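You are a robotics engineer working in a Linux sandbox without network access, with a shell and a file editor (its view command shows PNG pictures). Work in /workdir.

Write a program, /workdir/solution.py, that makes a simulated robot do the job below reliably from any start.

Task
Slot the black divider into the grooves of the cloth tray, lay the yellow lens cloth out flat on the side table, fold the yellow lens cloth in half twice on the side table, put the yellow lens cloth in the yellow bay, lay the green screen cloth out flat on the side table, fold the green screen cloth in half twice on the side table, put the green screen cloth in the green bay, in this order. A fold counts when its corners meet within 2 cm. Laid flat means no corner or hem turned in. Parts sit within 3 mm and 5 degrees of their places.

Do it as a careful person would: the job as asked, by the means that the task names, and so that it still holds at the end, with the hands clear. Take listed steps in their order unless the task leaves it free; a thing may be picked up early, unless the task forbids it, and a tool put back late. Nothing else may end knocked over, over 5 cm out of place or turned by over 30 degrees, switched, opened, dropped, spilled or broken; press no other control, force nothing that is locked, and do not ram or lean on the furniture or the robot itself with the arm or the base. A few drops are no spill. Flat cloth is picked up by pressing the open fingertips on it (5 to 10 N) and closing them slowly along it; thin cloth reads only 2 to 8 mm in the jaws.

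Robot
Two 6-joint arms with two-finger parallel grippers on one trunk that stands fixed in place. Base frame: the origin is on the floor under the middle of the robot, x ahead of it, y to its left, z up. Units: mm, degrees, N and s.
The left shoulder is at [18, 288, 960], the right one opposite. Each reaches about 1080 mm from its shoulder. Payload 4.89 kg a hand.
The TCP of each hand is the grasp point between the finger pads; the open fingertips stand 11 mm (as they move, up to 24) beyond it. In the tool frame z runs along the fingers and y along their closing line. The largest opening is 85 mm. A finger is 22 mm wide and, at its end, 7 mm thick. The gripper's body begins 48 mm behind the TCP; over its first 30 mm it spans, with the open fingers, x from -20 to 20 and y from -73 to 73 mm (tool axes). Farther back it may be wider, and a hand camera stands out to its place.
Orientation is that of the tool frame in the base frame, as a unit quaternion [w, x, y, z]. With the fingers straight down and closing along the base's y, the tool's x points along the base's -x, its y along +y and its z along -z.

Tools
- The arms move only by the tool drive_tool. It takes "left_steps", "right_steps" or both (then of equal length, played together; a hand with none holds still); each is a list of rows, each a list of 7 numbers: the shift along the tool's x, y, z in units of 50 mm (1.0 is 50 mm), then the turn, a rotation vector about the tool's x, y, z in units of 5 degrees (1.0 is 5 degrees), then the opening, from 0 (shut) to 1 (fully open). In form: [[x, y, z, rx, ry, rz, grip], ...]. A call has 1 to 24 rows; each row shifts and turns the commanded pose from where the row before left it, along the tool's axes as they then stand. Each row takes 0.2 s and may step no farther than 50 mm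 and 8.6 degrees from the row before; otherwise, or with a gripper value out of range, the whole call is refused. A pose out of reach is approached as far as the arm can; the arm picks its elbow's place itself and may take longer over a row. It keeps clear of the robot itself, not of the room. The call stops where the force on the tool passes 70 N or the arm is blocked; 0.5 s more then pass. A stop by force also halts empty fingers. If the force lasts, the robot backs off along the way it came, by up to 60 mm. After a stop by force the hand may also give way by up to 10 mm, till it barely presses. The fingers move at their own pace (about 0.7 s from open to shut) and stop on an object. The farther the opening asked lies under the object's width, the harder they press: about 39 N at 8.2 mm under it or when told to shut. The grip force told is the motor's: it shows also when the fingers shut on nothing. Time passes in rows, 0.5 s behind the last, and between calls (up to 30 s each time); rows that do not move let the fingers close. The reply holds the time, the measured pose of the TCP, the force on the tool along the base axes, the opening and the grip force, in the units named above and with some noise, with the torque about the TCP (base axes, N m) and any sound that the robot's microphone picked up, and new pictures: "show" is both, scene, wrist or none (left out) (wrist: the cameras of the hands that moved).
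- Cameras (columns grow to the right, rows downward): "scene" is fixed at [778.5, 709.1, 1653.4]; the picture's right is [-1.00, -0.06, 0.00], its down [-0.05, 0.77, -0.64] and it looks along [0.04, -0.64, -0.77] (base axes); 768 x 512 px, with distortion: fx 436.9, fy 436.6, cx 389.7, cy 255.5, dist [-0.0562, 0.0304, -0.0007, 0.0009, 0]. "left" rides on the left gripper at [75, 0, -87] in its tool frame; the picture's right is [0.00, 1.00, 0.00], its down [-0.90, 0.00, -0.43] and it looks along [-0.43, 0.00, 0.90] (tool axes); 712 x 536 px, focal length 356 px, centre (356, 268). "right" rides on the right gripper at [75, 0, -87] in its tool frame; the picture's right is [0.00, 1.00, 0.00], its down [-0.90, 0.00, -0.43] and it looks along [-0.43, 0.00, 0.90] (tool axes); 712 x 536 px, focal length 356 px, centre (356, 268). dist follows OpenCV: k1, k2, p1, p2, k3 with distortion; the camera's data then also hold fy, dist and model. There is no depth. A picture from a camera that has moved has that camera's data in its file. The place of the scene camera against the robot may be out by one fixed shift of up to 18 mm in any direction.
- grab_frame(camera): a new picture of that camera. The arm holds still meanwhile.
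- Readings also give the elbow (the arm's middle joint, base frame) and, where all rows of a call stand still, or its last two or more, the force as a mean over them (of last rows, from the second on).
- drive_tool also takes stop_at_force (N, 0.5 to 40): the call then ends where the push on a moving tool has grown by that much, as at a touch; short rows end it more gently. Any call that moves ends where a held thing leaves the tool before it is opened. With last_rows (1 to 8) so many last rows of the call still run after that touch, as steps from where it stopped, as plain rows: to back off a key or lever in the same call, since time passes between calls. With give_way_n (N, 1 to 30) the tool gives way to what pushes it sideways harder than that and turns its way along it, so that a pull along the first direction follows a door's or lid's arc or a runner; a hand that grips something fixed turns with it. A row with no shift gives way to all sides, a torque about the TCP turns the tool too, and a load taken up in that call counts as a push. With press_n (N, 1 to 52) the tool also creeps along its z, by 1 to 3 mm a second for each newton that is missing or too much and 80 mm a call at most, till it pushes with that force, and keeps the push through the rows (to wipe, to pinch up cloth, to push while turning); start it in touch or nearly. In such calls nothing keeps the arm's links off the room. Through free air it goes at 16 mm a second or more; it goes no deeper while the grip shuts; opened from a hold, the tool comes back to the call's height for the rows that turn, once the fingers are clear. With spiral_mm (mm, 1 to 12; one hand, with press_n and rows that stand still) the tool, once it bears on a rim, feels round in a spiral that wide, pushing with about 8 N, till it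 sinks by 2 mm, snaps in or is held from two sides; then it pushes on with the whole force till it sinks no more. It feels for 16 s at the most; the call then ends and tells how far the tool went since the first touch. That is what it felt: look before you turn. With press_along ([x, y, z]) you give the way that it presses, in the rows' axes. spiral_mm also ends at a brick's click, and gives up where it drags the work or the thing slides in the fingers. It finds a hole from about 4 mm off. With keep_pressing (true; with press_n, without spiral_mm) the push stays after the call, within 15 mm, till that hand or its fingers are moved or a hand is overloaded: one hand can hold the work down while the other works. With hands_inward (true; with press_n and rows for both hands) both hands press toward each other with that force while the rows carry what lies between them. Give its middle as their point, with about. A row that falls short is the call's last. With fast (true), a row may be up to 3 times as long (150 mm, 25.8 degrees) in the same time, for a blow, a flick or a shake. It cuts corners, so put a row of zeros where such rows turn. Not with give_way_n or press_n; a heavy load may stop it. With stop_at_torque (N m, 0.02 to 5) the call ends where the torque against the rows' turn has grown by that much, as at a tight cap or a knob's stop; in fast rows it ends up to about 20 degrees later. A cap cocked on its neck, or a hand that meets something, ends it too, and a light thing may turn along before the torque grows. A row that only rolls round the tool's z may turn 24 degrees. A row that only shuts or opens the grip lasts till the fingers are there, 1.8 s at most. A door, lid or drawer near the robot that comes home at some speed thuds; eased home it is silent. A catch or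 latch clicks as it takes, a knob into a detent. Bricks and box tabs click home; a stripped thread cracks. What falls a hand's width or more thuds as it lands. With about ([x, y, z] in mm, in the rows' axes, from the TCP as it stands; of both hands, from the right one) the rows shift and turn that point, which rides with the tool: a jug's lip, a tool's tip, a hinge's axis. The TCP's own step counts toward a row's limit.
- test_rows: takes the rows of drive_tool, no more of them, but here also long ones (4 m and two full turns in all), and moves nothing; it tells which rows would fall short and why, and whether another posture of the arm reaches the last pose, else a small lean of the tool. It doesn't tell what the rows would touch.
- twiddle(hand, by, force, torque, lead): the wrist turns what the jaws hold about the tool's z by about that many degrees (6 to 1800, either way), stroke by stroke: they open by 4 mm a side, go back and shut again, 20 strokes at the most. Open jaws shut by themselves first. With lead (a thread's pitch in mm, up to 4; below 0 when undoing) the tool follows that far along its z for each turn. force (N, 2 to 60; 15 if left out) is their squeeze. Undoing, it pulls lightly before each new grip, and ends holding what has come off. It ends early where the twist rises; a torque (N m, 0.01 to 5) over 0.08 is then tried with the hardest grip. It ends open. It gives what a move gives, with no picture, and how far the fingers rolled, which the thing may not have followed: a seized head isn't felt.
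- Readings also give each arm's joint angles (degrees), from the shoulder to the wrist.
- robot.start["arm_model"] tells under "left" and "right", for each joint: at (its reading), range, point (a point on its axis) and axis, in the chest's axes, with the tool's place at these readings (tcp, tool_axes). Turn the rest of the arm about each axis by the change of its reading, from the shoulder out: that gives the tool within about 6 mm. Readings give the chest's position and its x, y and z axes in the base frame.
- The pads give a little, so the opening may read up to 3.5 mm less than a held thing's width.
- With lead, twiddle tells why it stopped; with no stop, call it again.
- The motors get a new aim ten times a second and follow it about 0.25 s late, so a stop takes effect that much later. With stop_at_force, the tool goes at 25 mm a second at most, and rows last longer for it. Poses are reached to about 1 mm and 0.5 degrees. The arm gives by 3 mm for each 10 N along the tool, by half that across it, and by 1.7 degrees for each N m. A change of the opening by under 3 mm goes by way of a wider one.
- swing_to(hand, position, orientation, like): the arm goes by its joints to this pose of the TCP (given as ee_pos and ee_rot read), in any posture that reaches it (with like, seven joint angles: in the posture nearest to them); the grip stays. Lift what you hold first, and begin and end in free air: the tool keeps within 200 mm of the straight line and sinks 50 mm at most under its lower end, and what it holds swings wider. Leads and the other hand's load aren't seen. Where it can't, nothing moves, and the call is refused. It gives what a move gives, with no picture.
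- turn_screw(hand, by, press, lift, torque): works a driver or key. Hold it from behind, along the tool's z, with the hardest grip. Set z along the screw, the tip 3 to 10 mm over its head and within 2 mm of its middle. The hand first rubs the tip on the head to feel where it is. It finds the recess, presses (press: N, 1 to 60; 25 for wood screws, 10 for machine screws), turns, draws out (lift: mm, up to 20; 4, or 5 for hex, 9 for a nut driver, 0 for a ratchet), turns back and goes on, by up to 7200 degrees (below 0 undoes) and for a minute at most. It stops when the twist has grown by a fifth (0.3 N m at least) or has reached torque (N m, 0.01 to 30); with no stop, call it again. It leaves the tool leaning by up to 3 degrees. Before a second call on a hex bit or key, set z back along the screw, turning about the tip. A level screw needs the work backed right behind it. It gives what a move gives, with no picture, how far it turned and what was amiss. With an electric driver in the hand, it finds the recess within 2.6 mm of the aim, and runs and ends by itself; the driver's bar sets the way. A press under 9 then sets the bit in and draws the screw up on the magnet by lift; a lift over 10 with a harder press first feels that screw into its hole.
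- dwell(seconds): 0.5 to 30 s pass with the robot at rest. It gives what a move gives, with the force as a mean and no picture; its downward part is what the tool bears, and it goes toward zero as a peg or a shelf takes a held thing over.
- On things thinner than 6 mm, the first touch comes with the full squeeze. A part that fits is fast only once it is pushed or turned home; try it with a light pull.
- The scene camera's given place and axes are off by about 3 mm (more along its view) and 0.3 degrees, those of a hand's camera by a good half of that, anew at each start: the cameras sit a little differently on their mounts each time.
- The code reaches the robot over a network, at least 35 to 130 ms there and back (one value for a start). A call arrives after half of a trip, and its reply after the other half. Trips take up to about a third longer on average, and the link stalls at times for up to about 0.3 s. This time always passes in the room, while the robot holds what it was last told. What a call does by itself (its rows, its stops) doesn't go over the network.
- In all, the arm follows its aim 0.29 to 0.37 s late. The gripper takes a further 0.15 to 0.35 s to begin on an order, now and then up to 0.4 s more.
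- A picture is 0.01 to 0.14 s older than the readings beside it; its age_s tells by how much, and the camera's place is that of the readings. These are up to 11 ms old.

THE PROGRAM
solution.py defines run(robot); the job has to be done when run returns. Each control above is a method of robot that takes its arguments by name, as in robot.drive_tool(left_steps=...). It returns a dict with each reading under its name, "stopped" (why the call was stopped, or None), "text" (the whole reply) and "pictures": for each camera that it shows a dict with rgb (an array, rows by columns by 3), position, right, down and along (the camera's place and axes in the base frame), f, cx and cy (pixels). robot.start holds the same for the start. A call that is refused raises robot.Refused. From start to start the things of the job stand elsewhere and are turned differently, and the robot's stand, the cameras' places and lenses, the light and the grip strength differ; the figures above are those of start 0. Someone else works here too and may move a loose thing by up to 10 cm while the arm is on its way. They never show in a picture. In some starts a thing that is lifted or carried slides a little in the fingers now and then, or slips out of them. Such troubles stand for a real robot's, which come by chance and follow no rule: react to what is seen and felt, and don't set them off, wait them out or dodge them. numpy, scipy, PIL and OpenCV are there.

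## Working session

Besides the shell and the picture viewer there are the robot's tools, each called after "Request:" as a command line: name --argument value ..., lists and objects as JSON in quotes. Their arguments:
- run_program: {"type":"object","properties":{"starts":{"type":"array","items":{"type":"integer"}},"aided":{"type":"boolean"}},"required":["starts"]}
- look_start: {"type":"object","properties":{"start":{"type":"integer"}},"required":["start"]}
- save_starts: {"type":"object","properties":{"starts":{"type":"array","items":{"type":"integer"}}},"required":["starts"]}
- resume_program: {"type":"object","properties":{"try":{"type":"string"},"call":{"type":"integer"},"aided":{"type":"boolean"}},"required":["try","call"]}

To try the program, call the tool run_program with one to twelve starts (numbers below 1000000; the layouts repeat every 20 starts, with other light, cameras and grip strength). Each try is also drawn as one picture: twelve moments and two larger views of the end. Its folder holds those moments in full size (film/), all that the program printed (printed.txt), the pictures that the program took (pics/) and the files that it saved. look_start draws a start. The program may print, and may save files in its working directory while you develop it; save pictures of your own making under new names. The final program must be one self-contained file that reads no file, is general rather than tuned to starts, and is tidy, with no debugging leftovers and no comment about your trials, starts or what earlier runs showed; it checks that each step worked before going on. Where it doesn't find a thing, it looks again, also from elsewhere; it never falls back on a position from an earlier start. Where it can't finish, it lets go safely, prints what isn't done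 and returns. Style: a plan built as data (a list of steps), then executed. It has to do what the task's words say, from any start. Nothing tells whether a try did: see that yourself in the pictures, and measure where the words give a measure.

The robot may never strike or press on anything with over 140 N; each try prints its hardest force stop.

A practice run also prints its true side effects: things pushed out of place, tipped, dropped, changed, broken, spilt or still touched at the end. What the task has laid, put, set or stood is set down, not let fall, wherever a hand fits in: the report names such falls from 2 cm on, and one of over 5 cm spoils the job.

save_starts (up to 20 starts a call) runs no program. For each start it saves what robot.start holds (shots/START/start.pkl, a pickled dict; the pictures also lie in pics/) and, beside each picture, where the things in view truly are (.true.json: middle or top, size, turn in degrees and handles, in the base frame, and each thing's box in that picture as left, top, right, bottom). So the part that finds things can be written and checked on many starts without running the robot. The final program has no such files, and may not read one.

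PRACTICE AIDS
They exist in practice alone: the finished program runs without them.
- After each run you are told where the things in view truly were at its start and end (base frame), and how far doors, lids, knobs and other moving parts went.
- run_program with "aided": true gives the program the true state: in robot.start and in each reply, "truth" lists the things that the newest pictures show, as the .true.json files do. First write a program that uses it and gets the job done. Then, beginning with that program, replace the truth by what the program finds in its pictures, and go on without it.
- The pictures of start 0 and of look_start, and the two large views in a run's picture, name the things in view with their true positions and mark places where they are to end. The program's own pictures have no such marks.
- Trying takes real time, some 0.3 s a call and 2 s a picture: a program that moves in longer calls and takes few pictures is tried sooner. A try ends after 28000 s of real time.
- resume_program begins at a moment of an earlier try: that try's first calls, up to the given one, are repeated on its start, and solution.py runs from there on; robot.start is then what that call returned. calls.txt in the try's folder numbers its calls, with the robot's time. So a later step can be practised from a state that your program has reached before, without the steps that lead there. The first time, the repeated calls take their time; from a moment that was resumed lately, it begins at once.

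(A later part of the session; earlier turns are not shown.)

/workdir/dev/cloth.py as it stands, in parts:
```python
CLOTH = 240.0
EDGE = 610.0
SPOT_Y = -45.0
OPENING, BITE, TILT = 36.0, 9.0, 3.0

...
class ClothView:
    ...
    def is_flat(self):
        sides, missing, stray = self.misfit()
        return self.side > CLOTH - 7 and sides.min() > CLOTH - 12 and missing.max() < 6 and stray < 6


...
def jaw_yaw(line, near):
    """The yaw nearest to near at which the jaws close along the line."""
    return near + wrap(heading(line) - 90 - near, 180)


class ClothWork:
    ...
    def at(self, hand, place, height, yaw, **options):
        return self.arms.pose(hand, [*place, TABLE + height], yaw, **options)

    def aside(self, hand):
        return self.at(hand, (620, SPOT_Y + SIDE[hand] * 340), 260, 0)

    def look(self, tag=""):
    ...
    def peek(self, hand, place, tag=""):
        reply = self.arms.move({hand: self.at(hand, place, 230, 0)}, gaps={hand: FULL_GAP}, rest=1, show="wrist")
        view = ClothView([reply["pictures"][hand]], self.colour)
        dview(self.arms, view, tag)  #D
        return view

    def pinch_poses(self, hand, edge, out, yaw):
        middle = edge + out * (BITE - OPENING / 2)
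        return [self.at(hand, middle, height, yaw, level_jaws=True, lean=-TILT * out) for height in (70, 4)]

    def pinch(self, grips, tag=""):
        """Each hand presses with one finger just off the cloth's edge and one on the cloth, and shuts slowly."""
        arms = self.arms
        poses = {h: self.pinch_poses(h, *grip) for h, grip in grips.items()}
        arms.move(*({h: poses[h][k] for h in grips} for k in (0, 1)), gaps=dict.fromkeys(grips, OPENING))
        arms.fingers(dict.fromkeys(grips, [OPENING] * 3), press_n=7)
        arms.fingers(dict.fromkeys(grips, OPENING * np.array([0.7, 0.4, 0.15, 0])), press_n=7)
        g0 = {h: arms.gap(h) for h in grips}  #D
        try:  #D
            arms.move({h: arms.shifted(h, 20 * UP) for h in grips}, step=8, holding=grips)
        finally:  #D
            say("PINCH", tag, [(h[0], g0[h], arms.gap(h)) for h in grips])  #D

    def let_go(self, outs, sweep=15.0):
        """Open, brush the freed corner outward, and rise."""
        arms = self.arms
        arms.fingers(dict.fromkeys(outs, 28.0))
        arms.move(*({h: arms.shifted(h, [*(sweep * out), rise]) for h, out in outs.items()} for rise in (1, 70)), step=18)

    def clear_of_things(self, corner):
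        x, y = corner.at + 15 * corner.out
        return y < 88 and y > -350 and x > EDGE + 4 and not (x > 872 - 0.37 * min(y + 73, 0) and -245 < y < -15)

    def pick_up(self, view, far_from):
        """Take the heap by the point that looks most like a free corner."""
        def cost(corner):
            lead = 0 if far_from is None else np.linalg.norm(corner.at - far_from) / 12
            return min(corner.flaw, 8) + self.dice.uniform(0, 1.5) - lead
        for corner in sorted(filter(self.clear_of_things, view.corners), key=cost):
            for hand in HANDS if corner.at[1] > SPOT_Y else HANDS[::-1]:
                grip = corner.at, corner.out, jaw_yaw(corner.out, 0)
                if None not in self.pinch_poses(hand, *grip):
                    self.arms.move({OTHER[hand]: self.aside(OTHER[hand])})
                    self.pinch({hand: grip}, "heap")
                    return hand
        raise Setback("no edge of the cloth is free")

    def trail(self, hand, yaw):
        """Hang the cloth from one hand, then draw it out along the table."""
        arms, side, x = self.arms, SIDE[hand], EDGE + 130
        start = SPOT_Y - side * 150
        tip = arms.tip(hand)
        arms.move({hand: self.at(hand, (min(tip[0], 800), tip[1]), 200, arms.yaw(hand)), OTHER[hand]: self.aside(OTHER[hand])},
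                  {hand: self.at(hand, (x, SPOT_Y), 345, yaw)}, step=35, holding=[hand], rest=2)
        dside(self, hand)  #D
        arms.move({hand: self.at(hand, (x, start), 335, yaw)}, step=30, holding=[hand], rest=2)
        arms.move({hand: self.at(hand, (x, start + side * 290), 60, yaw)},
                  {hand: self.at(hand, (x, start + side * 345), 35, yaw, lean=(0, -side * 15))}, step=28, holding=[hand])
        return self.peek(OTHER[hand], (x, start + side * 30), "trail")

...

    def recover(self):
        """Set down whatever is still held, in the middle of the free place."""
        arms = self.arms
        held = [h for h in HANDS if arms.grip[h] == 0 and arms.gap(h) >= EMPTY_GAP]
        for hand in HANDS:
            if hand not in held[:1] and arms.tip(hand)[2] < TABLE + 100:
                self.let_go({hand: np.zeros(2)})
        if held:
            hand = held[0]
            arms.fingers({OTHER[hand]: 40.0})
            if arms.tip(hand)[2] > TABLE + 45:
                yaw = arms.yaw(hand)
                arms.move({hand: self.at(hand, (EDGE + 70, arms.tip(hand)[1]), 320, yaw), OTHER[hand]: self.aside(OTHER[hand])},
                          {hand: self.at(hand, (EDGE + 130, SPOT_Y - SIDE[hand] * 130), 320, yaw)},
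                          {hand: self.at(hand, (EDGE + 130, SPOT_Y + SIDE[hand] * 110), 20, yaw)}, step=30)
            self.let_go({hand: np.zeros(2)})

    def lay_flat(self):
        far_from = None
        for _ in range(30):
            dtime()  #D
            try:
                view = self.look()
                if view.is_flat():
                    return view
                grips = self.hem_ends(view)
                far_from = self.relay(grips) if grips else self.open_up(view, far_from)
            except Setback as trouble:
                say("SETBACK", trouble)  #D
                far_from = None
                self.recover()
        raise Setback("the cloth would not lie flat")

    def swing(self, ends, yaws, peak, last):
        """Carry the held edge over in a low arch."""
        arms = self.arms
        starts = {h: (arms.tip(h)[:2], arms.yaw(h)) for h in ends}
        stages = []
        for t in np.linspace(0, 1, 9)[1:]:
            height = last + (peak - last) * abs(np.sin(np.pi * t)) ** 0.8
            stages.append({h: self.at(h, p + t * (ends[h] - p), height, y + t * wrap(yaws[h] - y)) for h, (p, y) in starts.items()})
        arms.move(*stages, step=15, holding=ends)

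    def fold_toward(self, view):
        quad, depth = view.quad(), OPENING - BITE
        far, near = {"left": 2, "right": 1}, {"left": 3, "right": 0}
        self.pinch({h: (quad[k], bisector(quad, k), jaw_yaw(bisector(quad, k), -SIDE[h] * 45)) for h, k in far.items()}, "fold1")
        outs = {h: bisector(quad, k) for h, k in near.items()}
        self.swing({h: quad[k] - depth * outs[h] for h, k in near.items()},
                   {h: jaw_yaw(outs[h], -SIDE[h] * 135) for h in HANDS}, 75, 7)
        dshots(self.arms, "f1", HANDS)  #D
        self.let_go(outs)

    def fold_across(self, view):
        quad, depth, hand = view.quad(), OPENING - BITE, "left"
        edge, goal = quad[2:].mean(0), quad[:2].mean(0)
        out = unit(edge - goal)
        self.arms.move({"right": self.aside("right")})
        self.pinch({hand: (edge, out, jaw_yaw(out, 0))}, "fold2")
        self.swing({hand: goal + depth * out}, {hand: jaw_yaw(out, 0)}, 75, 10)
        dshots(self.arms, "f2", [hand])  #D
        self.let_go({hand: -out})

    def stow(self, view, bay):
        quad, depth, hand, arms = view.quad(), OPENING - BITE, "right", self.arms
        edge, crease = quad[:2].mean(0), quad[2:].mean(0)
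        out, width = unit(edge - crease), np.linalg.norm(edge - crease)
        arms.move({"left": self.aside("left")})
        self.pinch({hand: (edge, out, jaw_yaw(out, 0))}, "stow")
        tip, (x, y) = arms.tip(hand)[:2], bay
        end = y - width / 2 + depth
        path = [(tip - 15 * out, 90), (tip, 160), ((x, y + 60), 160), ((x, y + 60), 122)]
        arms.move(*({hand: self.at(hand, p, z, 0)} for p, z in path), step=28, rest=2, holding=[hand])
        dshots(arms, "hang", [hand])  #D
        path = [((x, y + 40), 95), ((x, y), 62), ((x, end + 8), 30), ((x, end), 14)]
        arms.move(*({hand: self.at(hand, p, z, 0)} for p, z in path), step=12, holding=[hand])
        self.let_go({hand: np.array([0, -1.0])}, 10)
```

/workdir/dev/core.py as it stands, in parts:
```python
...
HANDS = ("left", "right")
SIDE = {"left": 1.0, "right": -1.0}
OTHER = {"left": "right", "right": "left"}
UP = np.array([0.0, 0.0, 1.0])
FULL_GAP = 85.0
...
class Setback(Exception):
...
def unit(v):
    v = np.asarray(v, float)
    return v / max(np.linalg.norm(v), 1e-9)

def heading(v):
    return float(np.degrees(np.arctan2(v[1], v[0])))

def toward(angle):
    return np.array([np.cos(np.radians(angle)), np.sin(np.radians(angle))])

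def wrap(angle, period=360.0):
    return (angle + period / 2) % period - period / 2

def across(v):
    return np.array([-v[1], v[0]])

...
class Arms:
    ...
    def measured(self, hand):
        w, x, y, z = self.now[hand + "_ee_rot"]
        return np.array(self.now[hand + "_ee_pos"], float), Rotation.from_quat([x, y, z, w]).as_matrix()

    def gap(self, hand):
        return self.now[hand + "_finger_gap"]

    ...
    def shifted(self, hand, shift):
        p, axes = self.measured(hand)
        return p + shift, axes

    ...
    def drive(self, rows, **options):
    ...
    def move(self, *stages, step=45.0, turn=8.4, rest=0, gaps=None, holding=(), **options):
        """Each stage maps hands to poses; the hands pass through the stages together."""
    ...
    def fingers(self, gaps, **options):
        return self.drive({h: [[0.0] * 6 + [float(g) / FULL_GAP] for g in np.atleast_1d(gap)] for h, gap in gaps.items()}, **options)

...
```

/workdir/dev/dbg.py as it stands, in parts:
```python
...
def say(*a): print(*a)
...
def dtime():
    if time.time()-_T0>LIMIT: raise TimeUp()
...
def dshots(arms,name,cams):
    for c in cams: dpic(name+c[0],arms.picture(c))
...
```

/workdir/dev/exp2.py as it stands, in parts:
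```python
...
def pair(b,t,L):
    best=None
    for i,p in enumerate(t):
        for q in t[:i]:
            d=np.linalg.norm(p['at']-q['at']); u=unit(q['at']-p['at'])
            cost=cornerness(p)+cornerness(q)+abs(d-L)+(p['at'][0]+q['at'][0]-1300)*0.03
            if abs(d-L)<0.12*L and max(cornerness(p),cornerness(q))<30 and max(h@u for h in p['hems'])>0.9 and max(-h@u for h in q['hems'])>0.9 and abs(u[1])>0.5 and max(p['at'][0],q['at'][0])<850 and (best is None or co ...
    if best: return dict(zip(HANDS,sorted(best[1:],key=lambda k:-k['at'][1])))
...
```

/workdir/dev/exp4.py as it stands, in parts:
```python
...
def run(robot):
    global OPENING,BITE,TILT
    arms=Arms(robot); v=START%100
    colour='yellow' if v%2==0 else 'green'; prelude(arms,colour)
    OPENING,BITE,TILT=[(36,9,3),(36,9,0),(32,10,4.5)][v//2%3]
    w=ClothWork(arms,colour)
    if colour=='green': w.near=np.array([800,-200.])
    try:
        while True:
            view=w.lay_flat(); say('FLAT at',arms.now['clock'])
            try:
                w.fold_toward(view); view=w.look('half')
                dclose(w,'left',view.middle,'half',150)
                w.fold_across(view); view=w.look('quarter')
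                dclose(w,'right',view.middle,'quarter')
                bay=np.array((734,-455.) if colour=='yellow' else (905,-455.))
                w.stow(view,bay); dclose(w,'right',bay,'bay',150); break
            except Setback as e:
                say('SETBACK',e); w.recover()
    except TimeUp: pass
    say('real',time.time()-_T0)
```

View /workdir/dev/g.png

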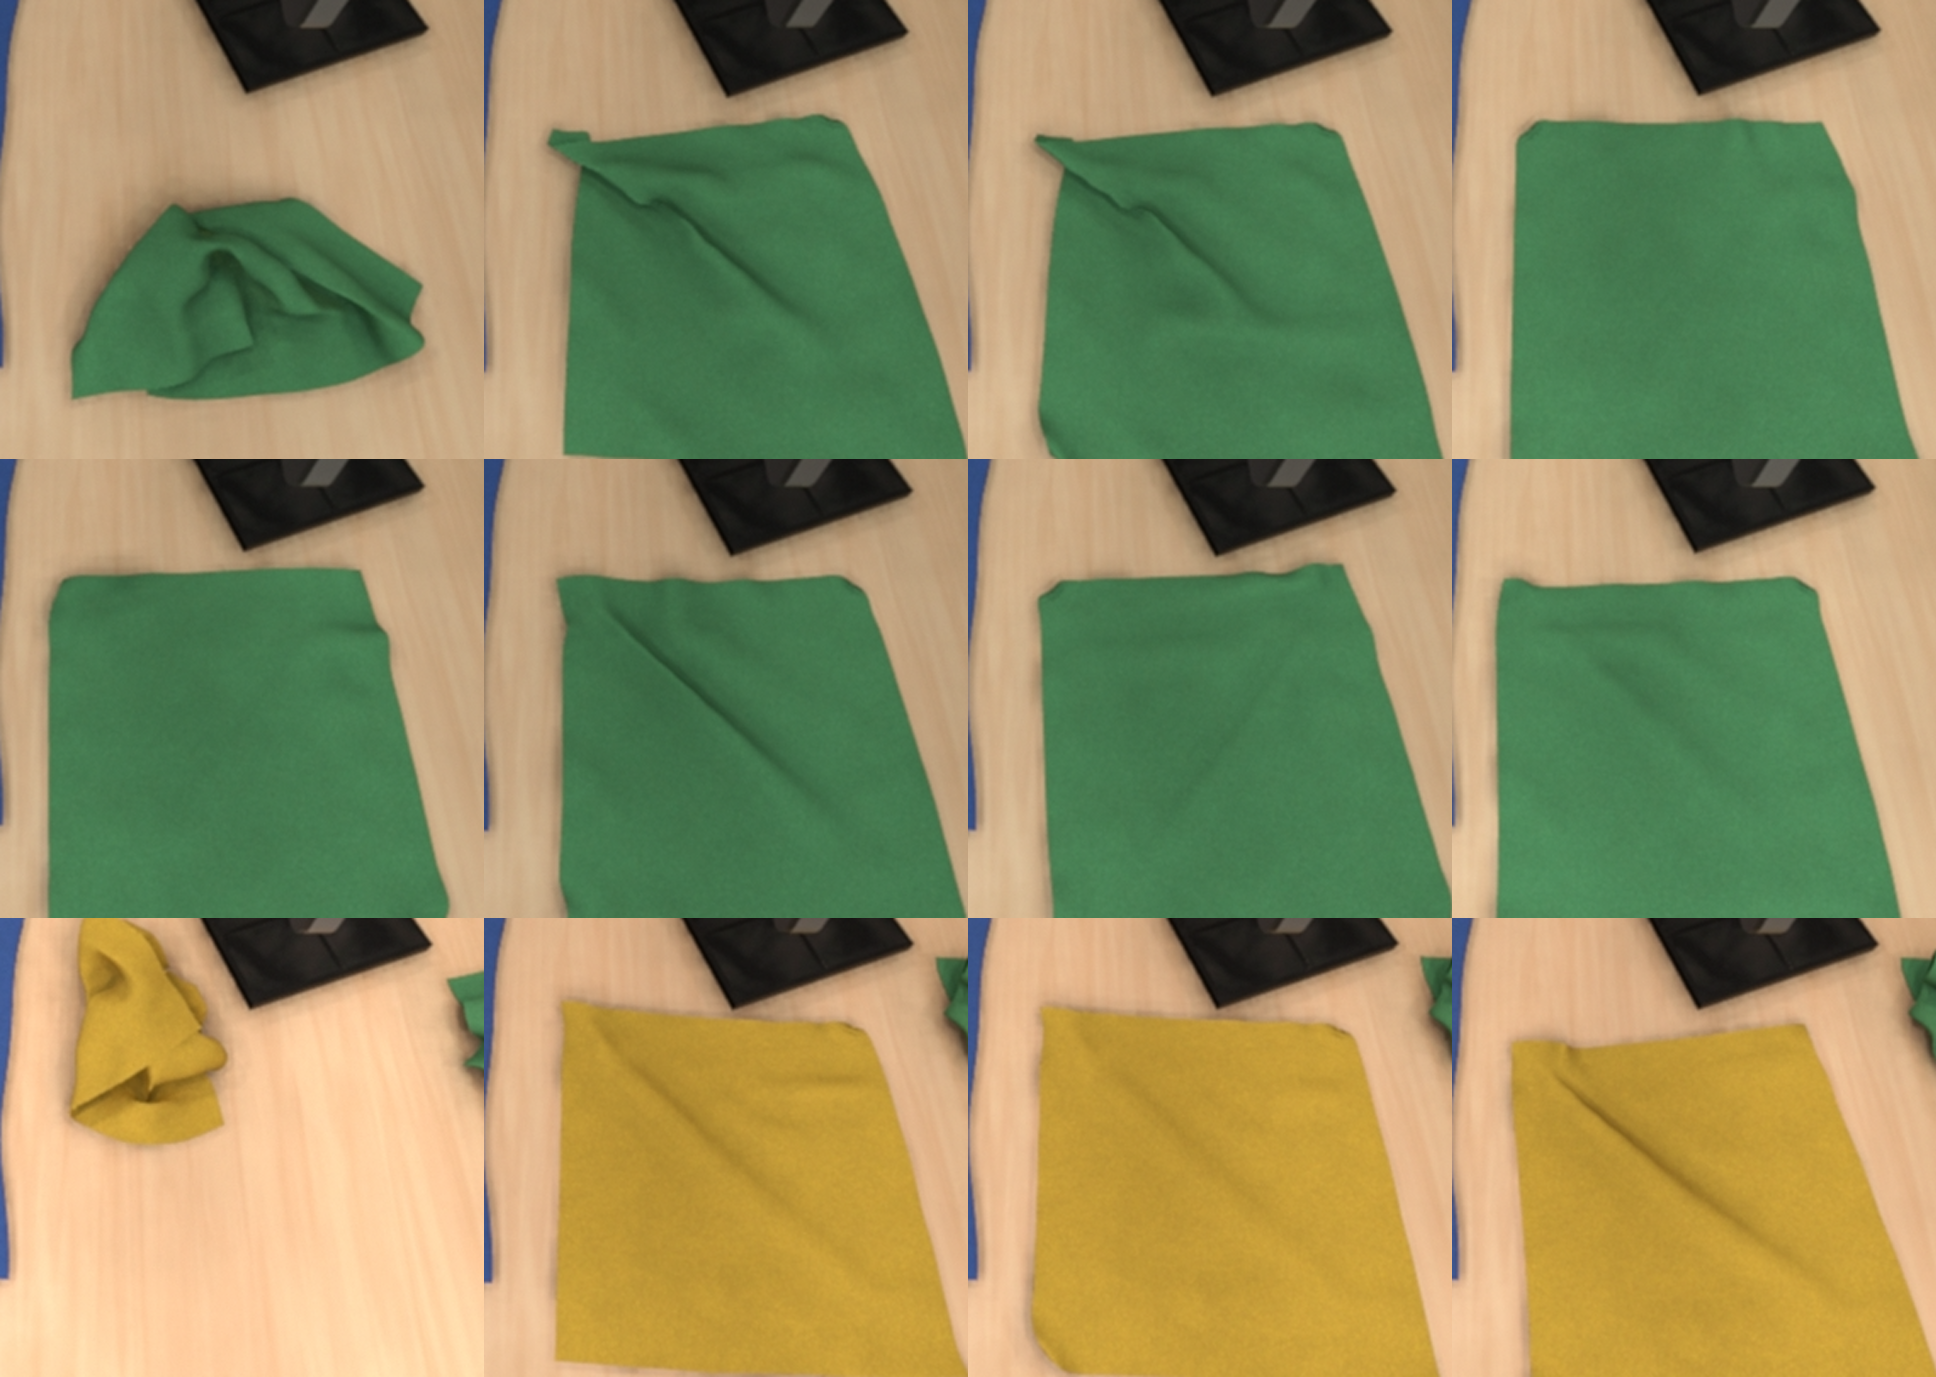

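```bash
cd /workdir; python - <<'E'
s=open('dev/cloth.py').read()
def rep(a,b,new):
    global s
    i=s.index(a); j=s.index(b,i) if b else len(s); s=s[:i]+new+s[j:]
s=s.replace('OPENING, BITE, TILT = 36.0, 9.0, 3.0','OPENING, BITE, TILT = 46.0, 9.0, 3.0\nSTILL = 1.0\nINSET = 0.5')
rep('    def pinch(self','    def clear_of_things','''    def pinch(self, grips, tag=""):
        """One finger pins the cloth; the other starts just off its edge and slides up to the first."""
        arms = self.arms
        poses = {h: self.pinch_poses(h, *grip) for h, grip in grips.items()}
        arms.move(*({h: poses[h][k] for h in grips} for k in (0, 1)), gaps=dict.fromkeys(grips, OPENING))
        arms.fingers(dict.fromkeys(grips, [OPENING] * 3), press_n=7)
        count, rows = 11, {}
        for hand, (_, out, _) in grips.items():
            shift = arms.measured(hand)[1].T @ np.append(-out, 0) * OPENING / 2 / count / 50 * STILL
            gaps = np.linspace(OPENING, 0, count + 1)[1:] / FULL_GAP
            rows[hand] = [[*map(float, shift), 0, 0, 0, float(gap)] for gap in gaps] + [[0.0] * 7]
        arms.drive(rows, press_n=7)
        g0 = {h: arms.gap(h) for h in grips}  #D
        if tag in ("fold1", "fold2", "stow"): dshots(arms, "p" + tag, grips)  #D
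        try:  #D
            arms.move({h: arms.shifted(h, 20 * UP) for h in grips}, step=8, holding=grips)
        finally:  #D
            say("PINCH", tag, [(h[0], g0[h], arms.gap(h)) for h in grips])  #D

    def let_go(self, outs, sweep=50.0):
        """Open, brush the freed flap outward, and rise."""
        arms = self.arms
        arms.fingers(dict.fromkeys(outs, 22.0))
        arms.move(*({h: arms.shifted(h, [*(sweep * out), rise]) for h, out in outs.items()} for rise in (0, 70)), step=18)

''')
s=s.replace('x > EDGE + 4 and','x > EDGE - 8 and')
rep('    def trail(self','    def recover(self','''    def trail(self, hand):
        """Hang the cloth from one hand, then draw it out along the table."""
        arms, side, x = self.arms, SIDE[hand], EDGE + 140
        start = SPOT_Y - side * 150
        tip = arms.tip(hand)
        arms.move({hand: self.at(hand, (min(tip[0], 800), tip[1]), 220, arms.yaw(hand)), OTHER[hand]: self.aside(OTHER[hand])},
                  {hand: self.at(hand, (x, start), 335, 0)}, step=38, holding=[hand], rest=2)
        arms.move({hand: self.at(hand, (x, start + side * 290), 60, 0)},
                  {hand: self.at(hand, (x, start + side * 345), 35, 0, lean=(0, -side * 15))}, step=28, holding=[hand])
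        return self.peek(OTHER[hand], (x, start + side * 50), "trail")

    def spread(self, by_hem, width=None):
        """Hang the cloth between both hands and draw it over the table's front edge onto the table."""
        arms, middle, depth = self.arms, SPOT_Y, OPENING - BITE
        line = arms.tip("left") - arms.tip("right")
        yaws = {h: arms.yaw(h) + wrap(90 - heading(line)) for h in HANDS}
        if by_hem:
            yaws = {h: 90 * np.sign(wrap(yaw)) for h, yaw in yaws.items()}

        def stage(x, height, apart, turn=0):
            return {h: self.at(h, (x, middle + SIDE[h] * apart / 2), height, yaws[h] + SIDE[h] * turn * by_hem) for h in HANDS}

        high = CLOTH + 5
        if width is None:
            arms.move(stage(EDGE + 80, high, np.clip(np.linalg.norm(line) - 20, 160, 250)), step=35, holding=HANDS)
            arms.move(stage(EDGE + 80, high, 1.35 * CLOTH), step=2.5, stop_at_force=1.5, holding=HANDS)
            width = np.linalg.norm(arms.tip("left") - arms.tip("right")) - 10
            say("  taut at %.0f" % (width + 10))  #D
            middle = min(SPOT_Y, SPOT_Y + 115 - width / 2)
        else:
            arms.move(stage(EDGE + 80, high, width), step=35, holding=HANDS)
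        end = EDGE + 26 + CLOTH - 0.7 * depth if by_hem else EDGE + 220
        arms.move(stage(EDGE - 18, high, width), stage(EDGE - 18, 120, width), stage(end - 70, 35, width, 20),
                  stage(end, 4, width, 45), step=26, holding=HANDS)

    def hem_yaws(self, places):
        """The yaws at which the jaws close across the line between two places, cameras outward."""
        turn = heading(places["left"] - places["right"]) - 90
        return {h: wrap(turn) - SIDE[h] * 90 for h in HANDS}

    def neighbour(self, view, holder, worst):
        """The cleanest corner that lies one hem's length from the holding hand."""
        held = self.arms.tip(holder)[:2]
        found = [c for c in view.corners if self.clear_of_things(c) and c.flaw < worst
                 and 0.72 < np.linalg.norm(c.at - held) / CLOTH < 1.02 and SIDE[holder] * (held[1] - c.at[1]) > 70]
        return min(found, key=lambda c: c.flaw + (c.at[0] - EDGE) / 150, default=None)

    def lay_by_hem(self, holder, corner):
        hand = OTHER[holder]
        wanted = self.hem_yaws({hand: corner.at, holder: self.arms.tip(holder)[:2]})[hand]
        self.pinch({hand: (corner.at, corner.out, jaw_yaw(corner.out, np.clip(wanted, -90, 90)))}, "adj")
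        self.spread(by_hem=True)
        self.let_go({h: toward(SIDE[h] * 45) for h in HANDS}, 30)

    def open_up(self, view):
        """From a heap to a sheet: get two neighbouring corners into the hands, and lay the cloth down from them."""
        arms = self.arms
        holder = self.pick_up(view)
        hand = OTHER[holder]
        view = self.trail(holder)
        held = arms.tip(holder)[:2]
        tip = max(view.corners, key=lambda c: SIDE[holder] * (held[1] - c.at[1]))
        length = np.linalg.norm(tip.at - held)
        say("  trail length %.0f flaw %.1f" % (length, tip.flaw))  #D
        by_corner = length > 1.1 * CLOTH
        corner = self.neighbour(view, holder, 2.5) if by_corner else None
        if corner is None:
            if length < 0.75 * CLOTH or not self.clear_of_things(tip):
                raise Setback("the cloth hangs bunched")
            edge, out = tip.at, tip.out
            if by_corner and tip.flaw < 3:
                k = int(np.argmax([hem[0] for hem in tip.hems]))
                edge, out = tip.sides[k][45], across(tip.hems[k])
                out = out * np.sign(out @ tip.out)
            self.pinch({hand: (edge, out, jaw_yaw(out, 0))}, "tip" if edge is tip.at else "off")
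            self.spread(by_hem=False)
            if not by_corner:
                holder, hand = hand, holder
            self.let_go({hand: np.zeros(2)})
            corner = self.neighbour(self.peek(hand, (EDGE + 120, SPOT_Y + SIDE[hand] * 70), "apex"), holder, 4.0)
        if corner is None:
            raise Setback("no corner hangs out")
        self.lay_by_hem(holder, corner)

    def hem_ends(self, view):
        """Grips on two corners with one straight hem between them, if the view shows any."""
        pairs, shortest = [], 160 if view.side > 180 else CLOTH - 20
        for a, b in itertools.combinations(filter(self.clear_of_things, view.corners), 2):
            line = b.at - a.at
            length, way = np.linalg.norm(line), unit(line)
            aligned = min(max(hem @ way for hem in a.hems), max(-hem @ way for hem in b.hems))
            if shortest < length < CLOTH + 14 and aligned > 0.9 and max(a.flaw, b.flaw) < (4 if view.side < 222 else 9):
                pairs.append((a.flaw + b.flaw + abs(length - CLOTH) / 8 + 3 * abs(way[0]) + (a.at[0] + b.at[0]) / 120, a, b))
        for _, a, b in sorted(pairs, key=lambda pair: pair[0]):
            ends = dict(zip(HANDS, sorted((a, b), key=lambda c: -c.at[1])))
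            yaws = self.hem_yaws({h: c.at for h, c in ends.items()})
            grips = {h: (c.at, c.out, jaw_yaw(c.out, yaws[h])) for h, c in ends.items()}
            if abs(yaws["left"] + 90) < 65 and all(None not in self.pinch_poses(h, *grips[h]) for h in HANDS):
                return grips
        return None

    def relay(self, grips):
        self.pinch(grips, "relay")
        self.spread(True, np.linalg.norm(self.arms.tip("left") - self.arms.tip("right")) + 2)
        self.let_go({h: toward(SIDE[h] * 45) for h in HANDS})

''')
s=s.replace('def pick_up(self, view, far_from):','def pick_up(self, view):').replace('''            lead = 0 if far_from is None else np.linalg.norm(corner.at - far_from) / 12
            return min(corner.flaw, 8) + self.dice.uniform(0, 1.5) - lead
''','''            return min(corner.flaw, 9) + self.dice.uniform(0, 2)
''')
rep('    def lay_flat(self','    def swing(self','''    def lay_flat(self):
        before = 0.0
        for _ in range(30):
            dtime()  #D
            try:
                view = self.look()
                if view.is_flat():
                    return view
                grips = self.hem_ends(view) if view.side > min(before + 5, 222) else None
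                before = 0.0
                if grips:
                    self.relay(grips)
                    before = view.side
                else:
                    self.open_up(view)
            except Setback as trouble:
                say("SETBACK", trouble)  #D
                self.recover()
        raise Setback("the cloth would not lie flat")

''')
s=s.replace('sides.min() > CLOTH - 12 and missing.max() < 6 and stray < 6','sides.min() > CLOTH - 13 and missing.max() < 7.5 and stray < 7.5')
rep('    def fold_across(self',None,'''    def fold_across(self, view):
        quad, depth, hand = view.quad(), OPENING - BITE, "left"
        edge, goal = quad[3] + INSET * (quad[2] - quad[3]), quad[0] + INSET * (quad[1] - quad[0])
        out = unit(edge - goal)
        self.arms.move({"right": self.aside("right")})
        self.pinch({hand: (edge, out, jaw_yaw(out, 0))}, "fold2")
        self.swing({hand: goal + depth * out}, {hand: jaw_yaw(out, 0)}, 70, 10)
        dshots(self.arms, "f2", [hand])  #D
        self.let_go({hand: -out})

    def stow(self, view, bay, way):
        quad, depth, hand, arms = view.quad(), OPENING - BITE, "right", self.arms
        spine, edge = quad[2:].mean(0), quad[:2].mean(0)
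        out, width = unit(spine - edge), np.linalg.norm(spine - edge)
        arms.move({"left": self.aside("left")})
        self.pinch({hand: (spine, out, jaw_yaw(out, 0))}, "stow")
        tip, wall, yaw = arms.tip(hand)[:2], bay - 83 * way, jaw_yaw(way, 80)
        path = [(tip - 20 * out, 80, 0), (tip - 40 * out, 165, 0), (wall - 25 * way, 165, yaw), (wall - 25 * way, 100, yaw)]
        arms.move(*({hand: self.at(hand, *point)} for point in path), step=30, holding=[hand])
        dshots(arms, "hang", [hand])  #D
        path = [(wall + 45 * way, 75), (wall + 88 * way, 42), (bay + (width / 2 - depth + 4) * way, 15)]
        arms.move(*({hand: self.at(hand, p, z, yaw)} for p, z in path), step=14, holding=[hand])
        self.let_go({hand: way}, 26)
''')
s=s.replace("for h in HANDS}, 75, 7)","for h in HANDS}, 70, 7)")
open('dev/cloth.py','w').write(s)
s=open('dev/exp4.py').read()
s=s.replace("global OPENING,BITE,TILT","global OPENING,BITE,TILT,STILL,INSET").replace("OPENING,BITE,TILT=[(36,9,3),(36,9,0),(32,10,4.5)][v//2%3]","OPENING,BITE,TILT,STILL,INSET=[(46,9,3,1,.5),(46,9,3,0,.5),(42,9,2,1,.33)][v//2%3]")
s=s.replace("w.stow(view,bay)","w.stow(view,bay,np.array([1.,0])*(1 if colour=='yellow' else -1))")
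open('dev/exp4.py','w').write(s)
E
sed -i 's/^LIMIT=.*/LIMIT=1300/' dev/dbg.py; cat dev/core.py dev/dbg.py dev/cloth.py dev/exp4.py > solution.py; python -m pyflakes solution.py 2>/dev/null | head; python -c "import ast;ast.parse(open('solution.py').read())"
```

```text
(no output)
```

Request:
run_program --starts '[300,301,302,303,304,305,306,307,308,309,310,311]' --aided true

```text
start 300: the program ran to its end; ended at 409 s after 152 calls; force stops 0; side effects: none; picture: runs/010_start300/film.png
truly, at the start (base frame, mm): black divider middle [698.0, -177.0, 767.0], turned -90.0 degrees; yellow lens cloth middle [875.0, 17.0, 759.0]; side table top [860.0, -35.0, 740.0], turned 0.0 degrees; yellow bay top [734.0, -455.0, 744.0], turned -90.0 degrees; green screen cloth middle [827.0, -300.0, 757.0]; green bay top [905.0, -455.0, 744.0], turned -90.0 degrees; divider stand middle [698.0, -176.0, 747.0], turned -90.0 degrees; cloth tray middle [820.0, -455.0, 760.0], turned -90.0 degrees
truly, at the end (base frame, mm): black divider middle [649.0, 327.0, 767.0], turned -90.0 degrees; yellow lens cloth middle [746.0, -40.0, 742.0]; side table top [860.0, -35.0, 740.0], turned 0.0 degrees; green screen cloth middle [833.0, -299.0, 756.0]; new carbon filter middle [981.0, -136.0, 745.0], turned 20.0 degrees; microfibre cloth middle [861.0, 271.0, 743.0]; cloth tray middle [820.0, -455.0, 760.0], turned -90.0 degrees; divider stand middle [651.0, 328.0, 747.0], turned -90.0 degrees

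start 301: the program ran to its end; ended at 416 s after 152 calls; force stops 0; side effects: none; picture: runs/010_start301/film.png
truly, at the start (base frame, mm): black divider middle [661.0, -270.0, 767.0], turned -90.0 degrees; yellow lens cloth middle [875.0, 17.0, 759.0]; side table top [860.0, -35.0, 740.0], turned 0.0 degrees; yellow bay top [734.0, -455.0, 744.0], turned -90.0 degrees; green screen cloth middle [827.0, -300.0, 757.0]; green bay top [905.0, -455.0, 744.0], turned -90.0 degrees; cloth tray middle [820.0, -455.0, 760.0], turned -90.0 degrees; divider stand middle [661.0, -269.0, 747.0], turned -90.0 degrees
truly, at the end (base frame, mm): black divider middle [648.0, 329.0, 767.0], turned -90.0 degrees; yellow lens cloth middle [739.0, -462.0, 765.0]; side table top [860.0, -35.0, 740.0], turned 0.0 degrees; yellow bay top [734.0, -455.0, 744.0], turned -90.0 degrees; green screen cloth middle [763.0, -27.0, 742.0]; green bay top [905.0, -455.0, 744.0], turned -90.0 degrees; new carbon filter middle [981.0, -136.0, 745.0], turned 20.0 degrees; microfibre cloth middle [861.0, 271.0, 743.0]; cloth tray middle [820.0, -455.0, 760.0], turned -90.0 degrees; divider stand middle [648.0, 331.0, 747.0], turned -90.0 degrees

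start 302: the program ran to its end; ended at 431 s after 143 calls; force stops 0; side effects: none; picture: runs/010_start302/film.png
truly, at the start (base frame, mm): black divider middle [659.0, -268.0, 767.0], turned -87.0 degrees; yellow lens cloth middle [875.0, 17.0, 759.0]; side table top [860.0, -35.0, 740.0], turned 0.0 degrees; yellow bay top [734.0, -455.0, 744.0], turned -90.0 degrees; green screen cloth middle [827.0, -300.0, 757.0]; green bay top [905.0, -455.0, 744.0], turned -90.0 degrees; divider stand middle [659.0, -267.0, 747.0], turned -87.0 degrees; cloth tray middle [820.0, -455.0, 760.0], turned -90.0 degrees
truly, at the end (base frame, mm): black divider middle [642.0, 329.0, 767.0], turned -89.0 degrees; yellow lens cloth middle [747.0, -44.0, 742.0]; side table top [860.0, -35.0, 740.0], turned 0.0 degrees; yellow bay top [734.0, -455.0, 744.0], turned -90.0 degrees; green screen cloth middle [826.0, -300.0, 756.0]; green bay top [905.0, -455.0, 744.0], turned -90.0 degrees; new carbon filter middle [981.0, -136.0, 745.0], turned 20.0 degrees; microfibre cloth middle [861.0, 271.0, 743.0]; cloth tray middle [820.0, -455.0, 760.0], turned -90.0 degrees; divider stand middle [644.0, 331.0, 747.0], turned -89.0 degrees

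start 303: the program ran to its end; ended at 402 s after 131 calls; force stops 0; side effects: none; picture: runs/010_start303/film.png
truly, at the start (base frame, mm): black divider middle [667.0, -257.0, 767.0], turned -94.0 degrees; yellow lens cloth middle [875.0, 17.0, 759.0]; side table top [860.0, -35.0, 740.0], turned 0.0 degrees; yellow bay top [734.0, -455.0, 744.0], turned -90.0 degrees; green screen cloth middle [827.0, -300.0, 757.0]; green bay top [905.0, -455.0, 744.0], turned -90.0 degrees; divider stand middle [667.0, -256.0, 747.0], turned -94.0 degrees
truly, at the end (base frame, mm): black divider middle [647.0, 327.0, 767.0], turned -90.0 degrees; yellow lens cloth middle [741.0, -466.0, 764.0]; side table top [860.0, -35.0, 740.0], turned 0.0 degrees; yellow bay top [734.0, -455.0, 744.0], turned -90.0 degrees; green screen cloth middle [907.0, -456.0, 752.0]; green bay top [905.0, -455.0, 744.0], turned -90.0 degrees; cloth tray middle [820.0, -455.0, 760.0], turned -90.0 degrees; divider stand middle [647.0, 328.0, 747.0], turned -90.0 degrees; microfibre cloth middle [861.0, 271.0, 743.0]; new carbon filter middle [982.0, -136.0, 745.0], turned 20.0 degrees

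start 304: the program ran to its end; ended at 380 s after 142 calls; force stops 0; side effects: none; picture: runs/010_start304/film.png
truly, at the start (base frame, mm): black divider middle [689.0, -163.0, 767.0], turned -108.0 degrees; yellow lens cloth middle [875.0, 17.0, 759.0]; side table top [860.0, -35.0, 740.0], turned 0.0 degrees; yellow bay top [734.0, -455.0, 744.0], turned -90.0 degrees; green screen cloth middle [827.0, -300.0, 757.0]; green bay top [905.0, -455.0, 744.0], turned -90.0 degrees; divider stand middle [689.0, -161.0, 747.0], turned -108.0 degrees; microfibre cloth middle [861.0, 271.0, 743.0]
truly, at the end (base frame, mm): black divider middle [647.0, 332.0, 767.0], turned -91.0 degrees; yellow lens cloth middle [748.0, -32.0, 742.0]; side table top [860.0, -35.0, 740.0], turned 0.0 degrees; yellow bay top [734.0, -455.0, 744.0], turned -90.0 degrees; green screen cloth middle [834.0, -301.0, 757.0]; green bay top [905.0, -455.0, 744.0], turned -90.0 degrees; new carbon filter middle [981.0, -136.0, 745.0], turned 20.0 degrees; microfibre cloth middle [861.0, 271.0, 743.0]; cloth tray middle [820.0, -455.0, 760.0], turned -90.0 degrees; divider stand middle [647.0, 333.0, 747.0], turned -91.0 degrees

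start 305: the program ran to its end; ended at 416 s after 155 calls; force stops 0; side effects: none; picture: runs/010_start305/film.png
truly, at the start (base frame, mm): black divider middle [731.0, -179.0, 767.0], turned -122.0 degrees; yellow lens cloth middle [875.0, 17.0, 759.0]; side table top [860.0, -35.0, 740.0], turned 0.0 degrees; yellow bay top [734.0, -455.0, 744.0], turned -90.0 degrees; green screen cloth middle [827.0, -300.0, 757.0]; green bay top [905.0, -455.0, 744.0], turned -90.0 degrees; divider stand middle [732.0, -178.0, 747.0], turned -122.0 degrees; microfibre cloth middle [861.0, 271.0, 743.0]; cloth tray middle [820.0, -455.0, 760.0], turned -90.0 degrees
truly, at the end (base frame, mm): black divider middle [644.0, 328.0, 767.0], turned -89.0 degrees; yellow lens cloth middle [745.0, -460.0, 765.0]; side table top [860.0, -35.0, 740.0], turned 0.0 degrees; yellow bay top [734.0, -455.0, 744.0], turned -90.0 degrees; green screen cloth middle [761.0, -46.0, 742.0]; new carbon filter middle [981.0, -136.0, 745.0], turned 20.0 degrees; microfibre cloth middle [861.0, 271.0, 743.0]; cloth tray middle [820.0, -455.0, 760.0], turned -90.0 degrees; divider stand middle [647.0, 329.0, 747.0], turned -89.0 degrees

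start 306: the program ran to its end; ended at 268 s after 111 calls; force stops 0; side effects: none; picture: runs/010_start306/film.png
truly, at the start (base frame, mm): black divider middle [679.0, -207.0, 767.0], turned -89.0 degrees; yellow lens cloth middle [875.0, 17.0, 759.0]; side table top [860.0, -35.0, 740.0], turned 0.0 degrees; yellow bay top [734.0, -455.0, 744.0], turned -90.0 degrees; green screen cloth middle [827.0, -300.0, 757.0]; green bay top [905.0, -455.0, 744.0], turned -90.0 degrees; cloth tray middle [820.0, -455.0, 760.0], turned -90.0 degrees; divider stand middle [679.0, -205.0, 747.0], turned -89.0 degrees
truly, at the end (base frame, mm): black divider middle [648.0, 330.0, 767.0], turned -90.0 degrees; yellow lens cloth middle [740.0, -452.0, 751.0]; side table top [860.0, -35.0, 740.0], turned 0.0 degrees; yellow bay top [735.0, -455.0, 744.0], turned -90.0 degrees; green screen cloth middle [827.0, -300.0, 757.0]; green bay top [906.0, -455.0, 744.0], turned -90.0 degrees; cloth tray middle [820.0, -455.0, 760.0], turned -90.0 degrees; divider stand middle [647.0, 332.0, 747.0], turned -90.0 degrees; microfibre cloth middle [861.0, 271.0, 743.0]; new carbon filter middle [981.0, -136.0, 745.0], turned 20.0 degrees

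start 307: the program ran to its end; ended at 209 s after 86 calls; force stops 0; side effects: none; picture: runs/010_start307/film.png
truly, at the start (base frame, mm): black divider middle [673.0, -267.0, 767.0], turned -85.0 degrees; yellow lens cloth middle [875.0, 17.0, 759.0]; side table top [860.0, -35.0, 740.0], turned 0.0 degrees; yellow bay top [734.0, -455.0, 744.0], turned -90.0 degrees; green screen cloth middle [827.0, -300.0, 757.0]; green bay top [905.0, -455.0, 744.0], turned -90.0 degrees; divider stand middle [673.0, -266.0, 747.0], turned -85.0 degrees; microfibre cloth middle [861.0, 271.0, 743.0]; new carbon filter middle [981.0, -136.0, 745.0], turned 20.0 degrees
truly, at the end (base frame, mm): black divider middle [642.0, 330.0, 767.0], turned -89.0 degrees; yellow lens cloth middle [740.0, -466.0, 765.0]; side table top [860.0, -35.0, 740.0], turned 0.0 degrees; yellow bay top [734.0, -455.0, 744.0], turned -90.0 degrees; green screen cloth middle [912.0, -450.0, 751.0]; green bay top [905.0, -455.0, 744.0], turned -90.0 degrees; cloth tray middle [820.0, -455.0, 760.0], turned -90.0 degrees; divider stand middle [645.0, 332.0, 747.0], turned -89.0 degrees; microfibre cloth middle [861.0, 271.0, 743.0]; new carbon filter middle [981.0, -136.0, 745.0], turned 20.0 degrees

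start 308: the program ran to its end; ended at 265 s after 89 calls; force stops 0; side effects: none; picture: runs/010_start308/film.png
truly, at the start (base frame, mm): black divider middle [708.0, -196.0, 767.0], turned -113.0 degrees; yellow lens cloth middle [875.0, 17.0, 759.0]; side table top [860.0, -35.0, 740.0], turned 0.0 degrees; yellow bay top [734.0, -455.0, 744.0], turned -90.0 degrees; green screen cloth middle [827.0, -300.0, 757.0]; green bay top [905.0, -455.0, 744.0], turned -90.0 degrees; cloth tray middle [820.0, -455.0, 760.0], turned -90.0 degrees; divider stand middle [708.0, -195.0, 747.0], turned -113.0 degrees
truly, at the end (base frame, mm): black divider middle [647.0, 330.0, 767.0], turned -90.0 degrees; yellow lens cloth middle [740.0, -458.0, 755.0]; side table top [860.0, -35.0, 740.0], turned 0.0 degrees; yellow bay top [735.0, -455.0, 744.0], turned -90.0 degrees; green screen cloth middle [827.0, -300.0, 757.0]; green bay top [906.0, -455.0, 744.0], turned -90.0 degrees; cloth tray middle [820.0, -455.0, 760.0], turned -90.0 degrees; divider stand middle [647.0, 331.0, 747.0], turned -90.0 degrees; microfibre cloth middle [861.0, 271.0, 743.0]; new carbon filter middle [981.0, -136.0, 745.0], turned 20.0 degrees

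start 309: the program ran to its end; ended at 330 s after 114 calls; force stops 0; side effects: none; picture: runs/010_start309/film.png
truly, at the start (base frame, mm): black divider middle [724.0, -210.0, 767.0], turned -92.0 degrees; yellow lens cloth middle [875.0, 17.0, 759.0]; side table top [860.0, -35.0, 740.0], turned 0.0 degrees; yellow bay top [734.0, -455.0, 744.0], turned -90.0 degrees; green screen cloth middle [827.0, -300.0, 757.0]; green bay top [905.0, -455.0, 744.0], turned -90.0 degrees; microfibre cloth middle [861.0, 271.0, 743.0]; divider stand middle [724.0, -209.0, 747.0], turned -92.0 degrees; cloth tray middle [820.0, -455.0, 760.0], turned -90.0 degrees
truly, at the end (base frame, mm): black divider middle [645.0, 330.0, 767.0], turned -90.0 degrees; yellow lens cloth middle [741.0, -464.0, 764.0]; side table top [860.0, -35.0, 740.0], turned 0.0 degrees; yellow bay top [735.0, -455.0, 744.0], turned -90.0 degrees; green screen cloth middle [911.0, -457.0, 749.0]; green bay top [906.0, -455.0, 744.0], turned -90.0 degrees; cloth tray middle [820.0, -455.0, 760.0], turned -90.0 degrees; divider stand middle [648.0, 331.0, 747.0], turned -90.0 degrees; microfibre cloth middle [861.0, 271.0, 743.0]; new carbon filter middle [981.0, -136.0, 745.0], turned 20.0 degrees

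start 310: the program ran to its end; ended at 418 s after 159 calls; force stops 0; side effects: none; picture: runs/010_start310/film.png
truly, at the start (base frame, mm): black divider middle [709.0, -214.0, 767.0], turned -89.0 degrees; yellow lens cloth middle [875.0, 17.0, 759.0]; side table top [860.0, -35.0, 740.0], turned 0.0 degrees; yellow bay top [734.0, -455.0, 744.0], turned -90.0 degrees; green screen cloth middle [827.0, -300.0, 757.0]; green bay top [905.0, -455.0, 744.0], turned -90.0 degrees; divider stand middle [709.0, -213.0, 747.0], turned -89.0 degrees; cloth tray middle [820.0, -455.0, 760.0], turned -90.0 degrees
truly, at the end (base frame, mm): black divider middle [647.0, 327.0, 767.0], turned -90.0 degrees; yellow lens cloth middle [768.0, -34.0, 743.0]; side table top [860.0, -35.0, 740.0], turned 0.0 degrees; green screen cloth middle [827.0, -299.0, 757.0]; green bay top [905.0, -455.0, 744.0], turned -90.0 degrees; new carbon filter middle [981.0, -136.0, 745.0], turned 20.0 degrees; microfibre cloth middle [861.0, 271.0, 743.0]; cloth tray middle [820.0, -455.0, 760.0], turned -90.0 degrees; divider stand middle [647.0, 329.0, 747.0], turned -90.0 degrees

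start 311: the program ran to its end; ended at 257 s after 104 calls; force stops 0; side effects: none; picture: runs/010_start311/film.png
truly, at the start (base frame, mm): black divider middle [666.0, -176.0, 767.0], turned -88.0 degrees; yellow lens cloth middle [875.0, 17.0, 759.0]; side table top [860.0, -35.0, 740.0], turned 0.0 degrees; yellow bay top [734.0, -455.0, 744.0], turned -90.0 degrees; green screen cloth middle [827.0, -300.0, 757.0]; green bay top [905.0, -455.0, 744.0], turned -90.0 degrees; divider stand middle [666.0, -174.0, 747.0], turned -88.0 degrees; cloth tray middle [820.0, -455.0, 760.0], turned -90.0 degrees
truly, at the end (base frame, mm): black divider middle [644.0, 327.0, 767.0], turned -90.0 degrees; yellow lens cloth middle [742.0, -465.0, 764.0]; side table top [860.0, -35.0, 740.0], turned 0.0 degrees; yellow bay top [735.0, -455.0, 744.0], turned -90.0 degrees; green screen cloth middle [930.0, -440.0, 764.0]; green bay top [906.0, -455.0, 744.0], turned -90.0 degrees; cloth tray middle [820.0, -455.0, 760.0], turned -90.0 degrees; divider stand middle [647.0, 329.0, 747.0], turned -90.0 degrees; microfibre cloth middle [861.0, 271.0, 743.0]; new carbon filter middle [981.0, -136.0, 745.0], turned 20.0 degrees
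```

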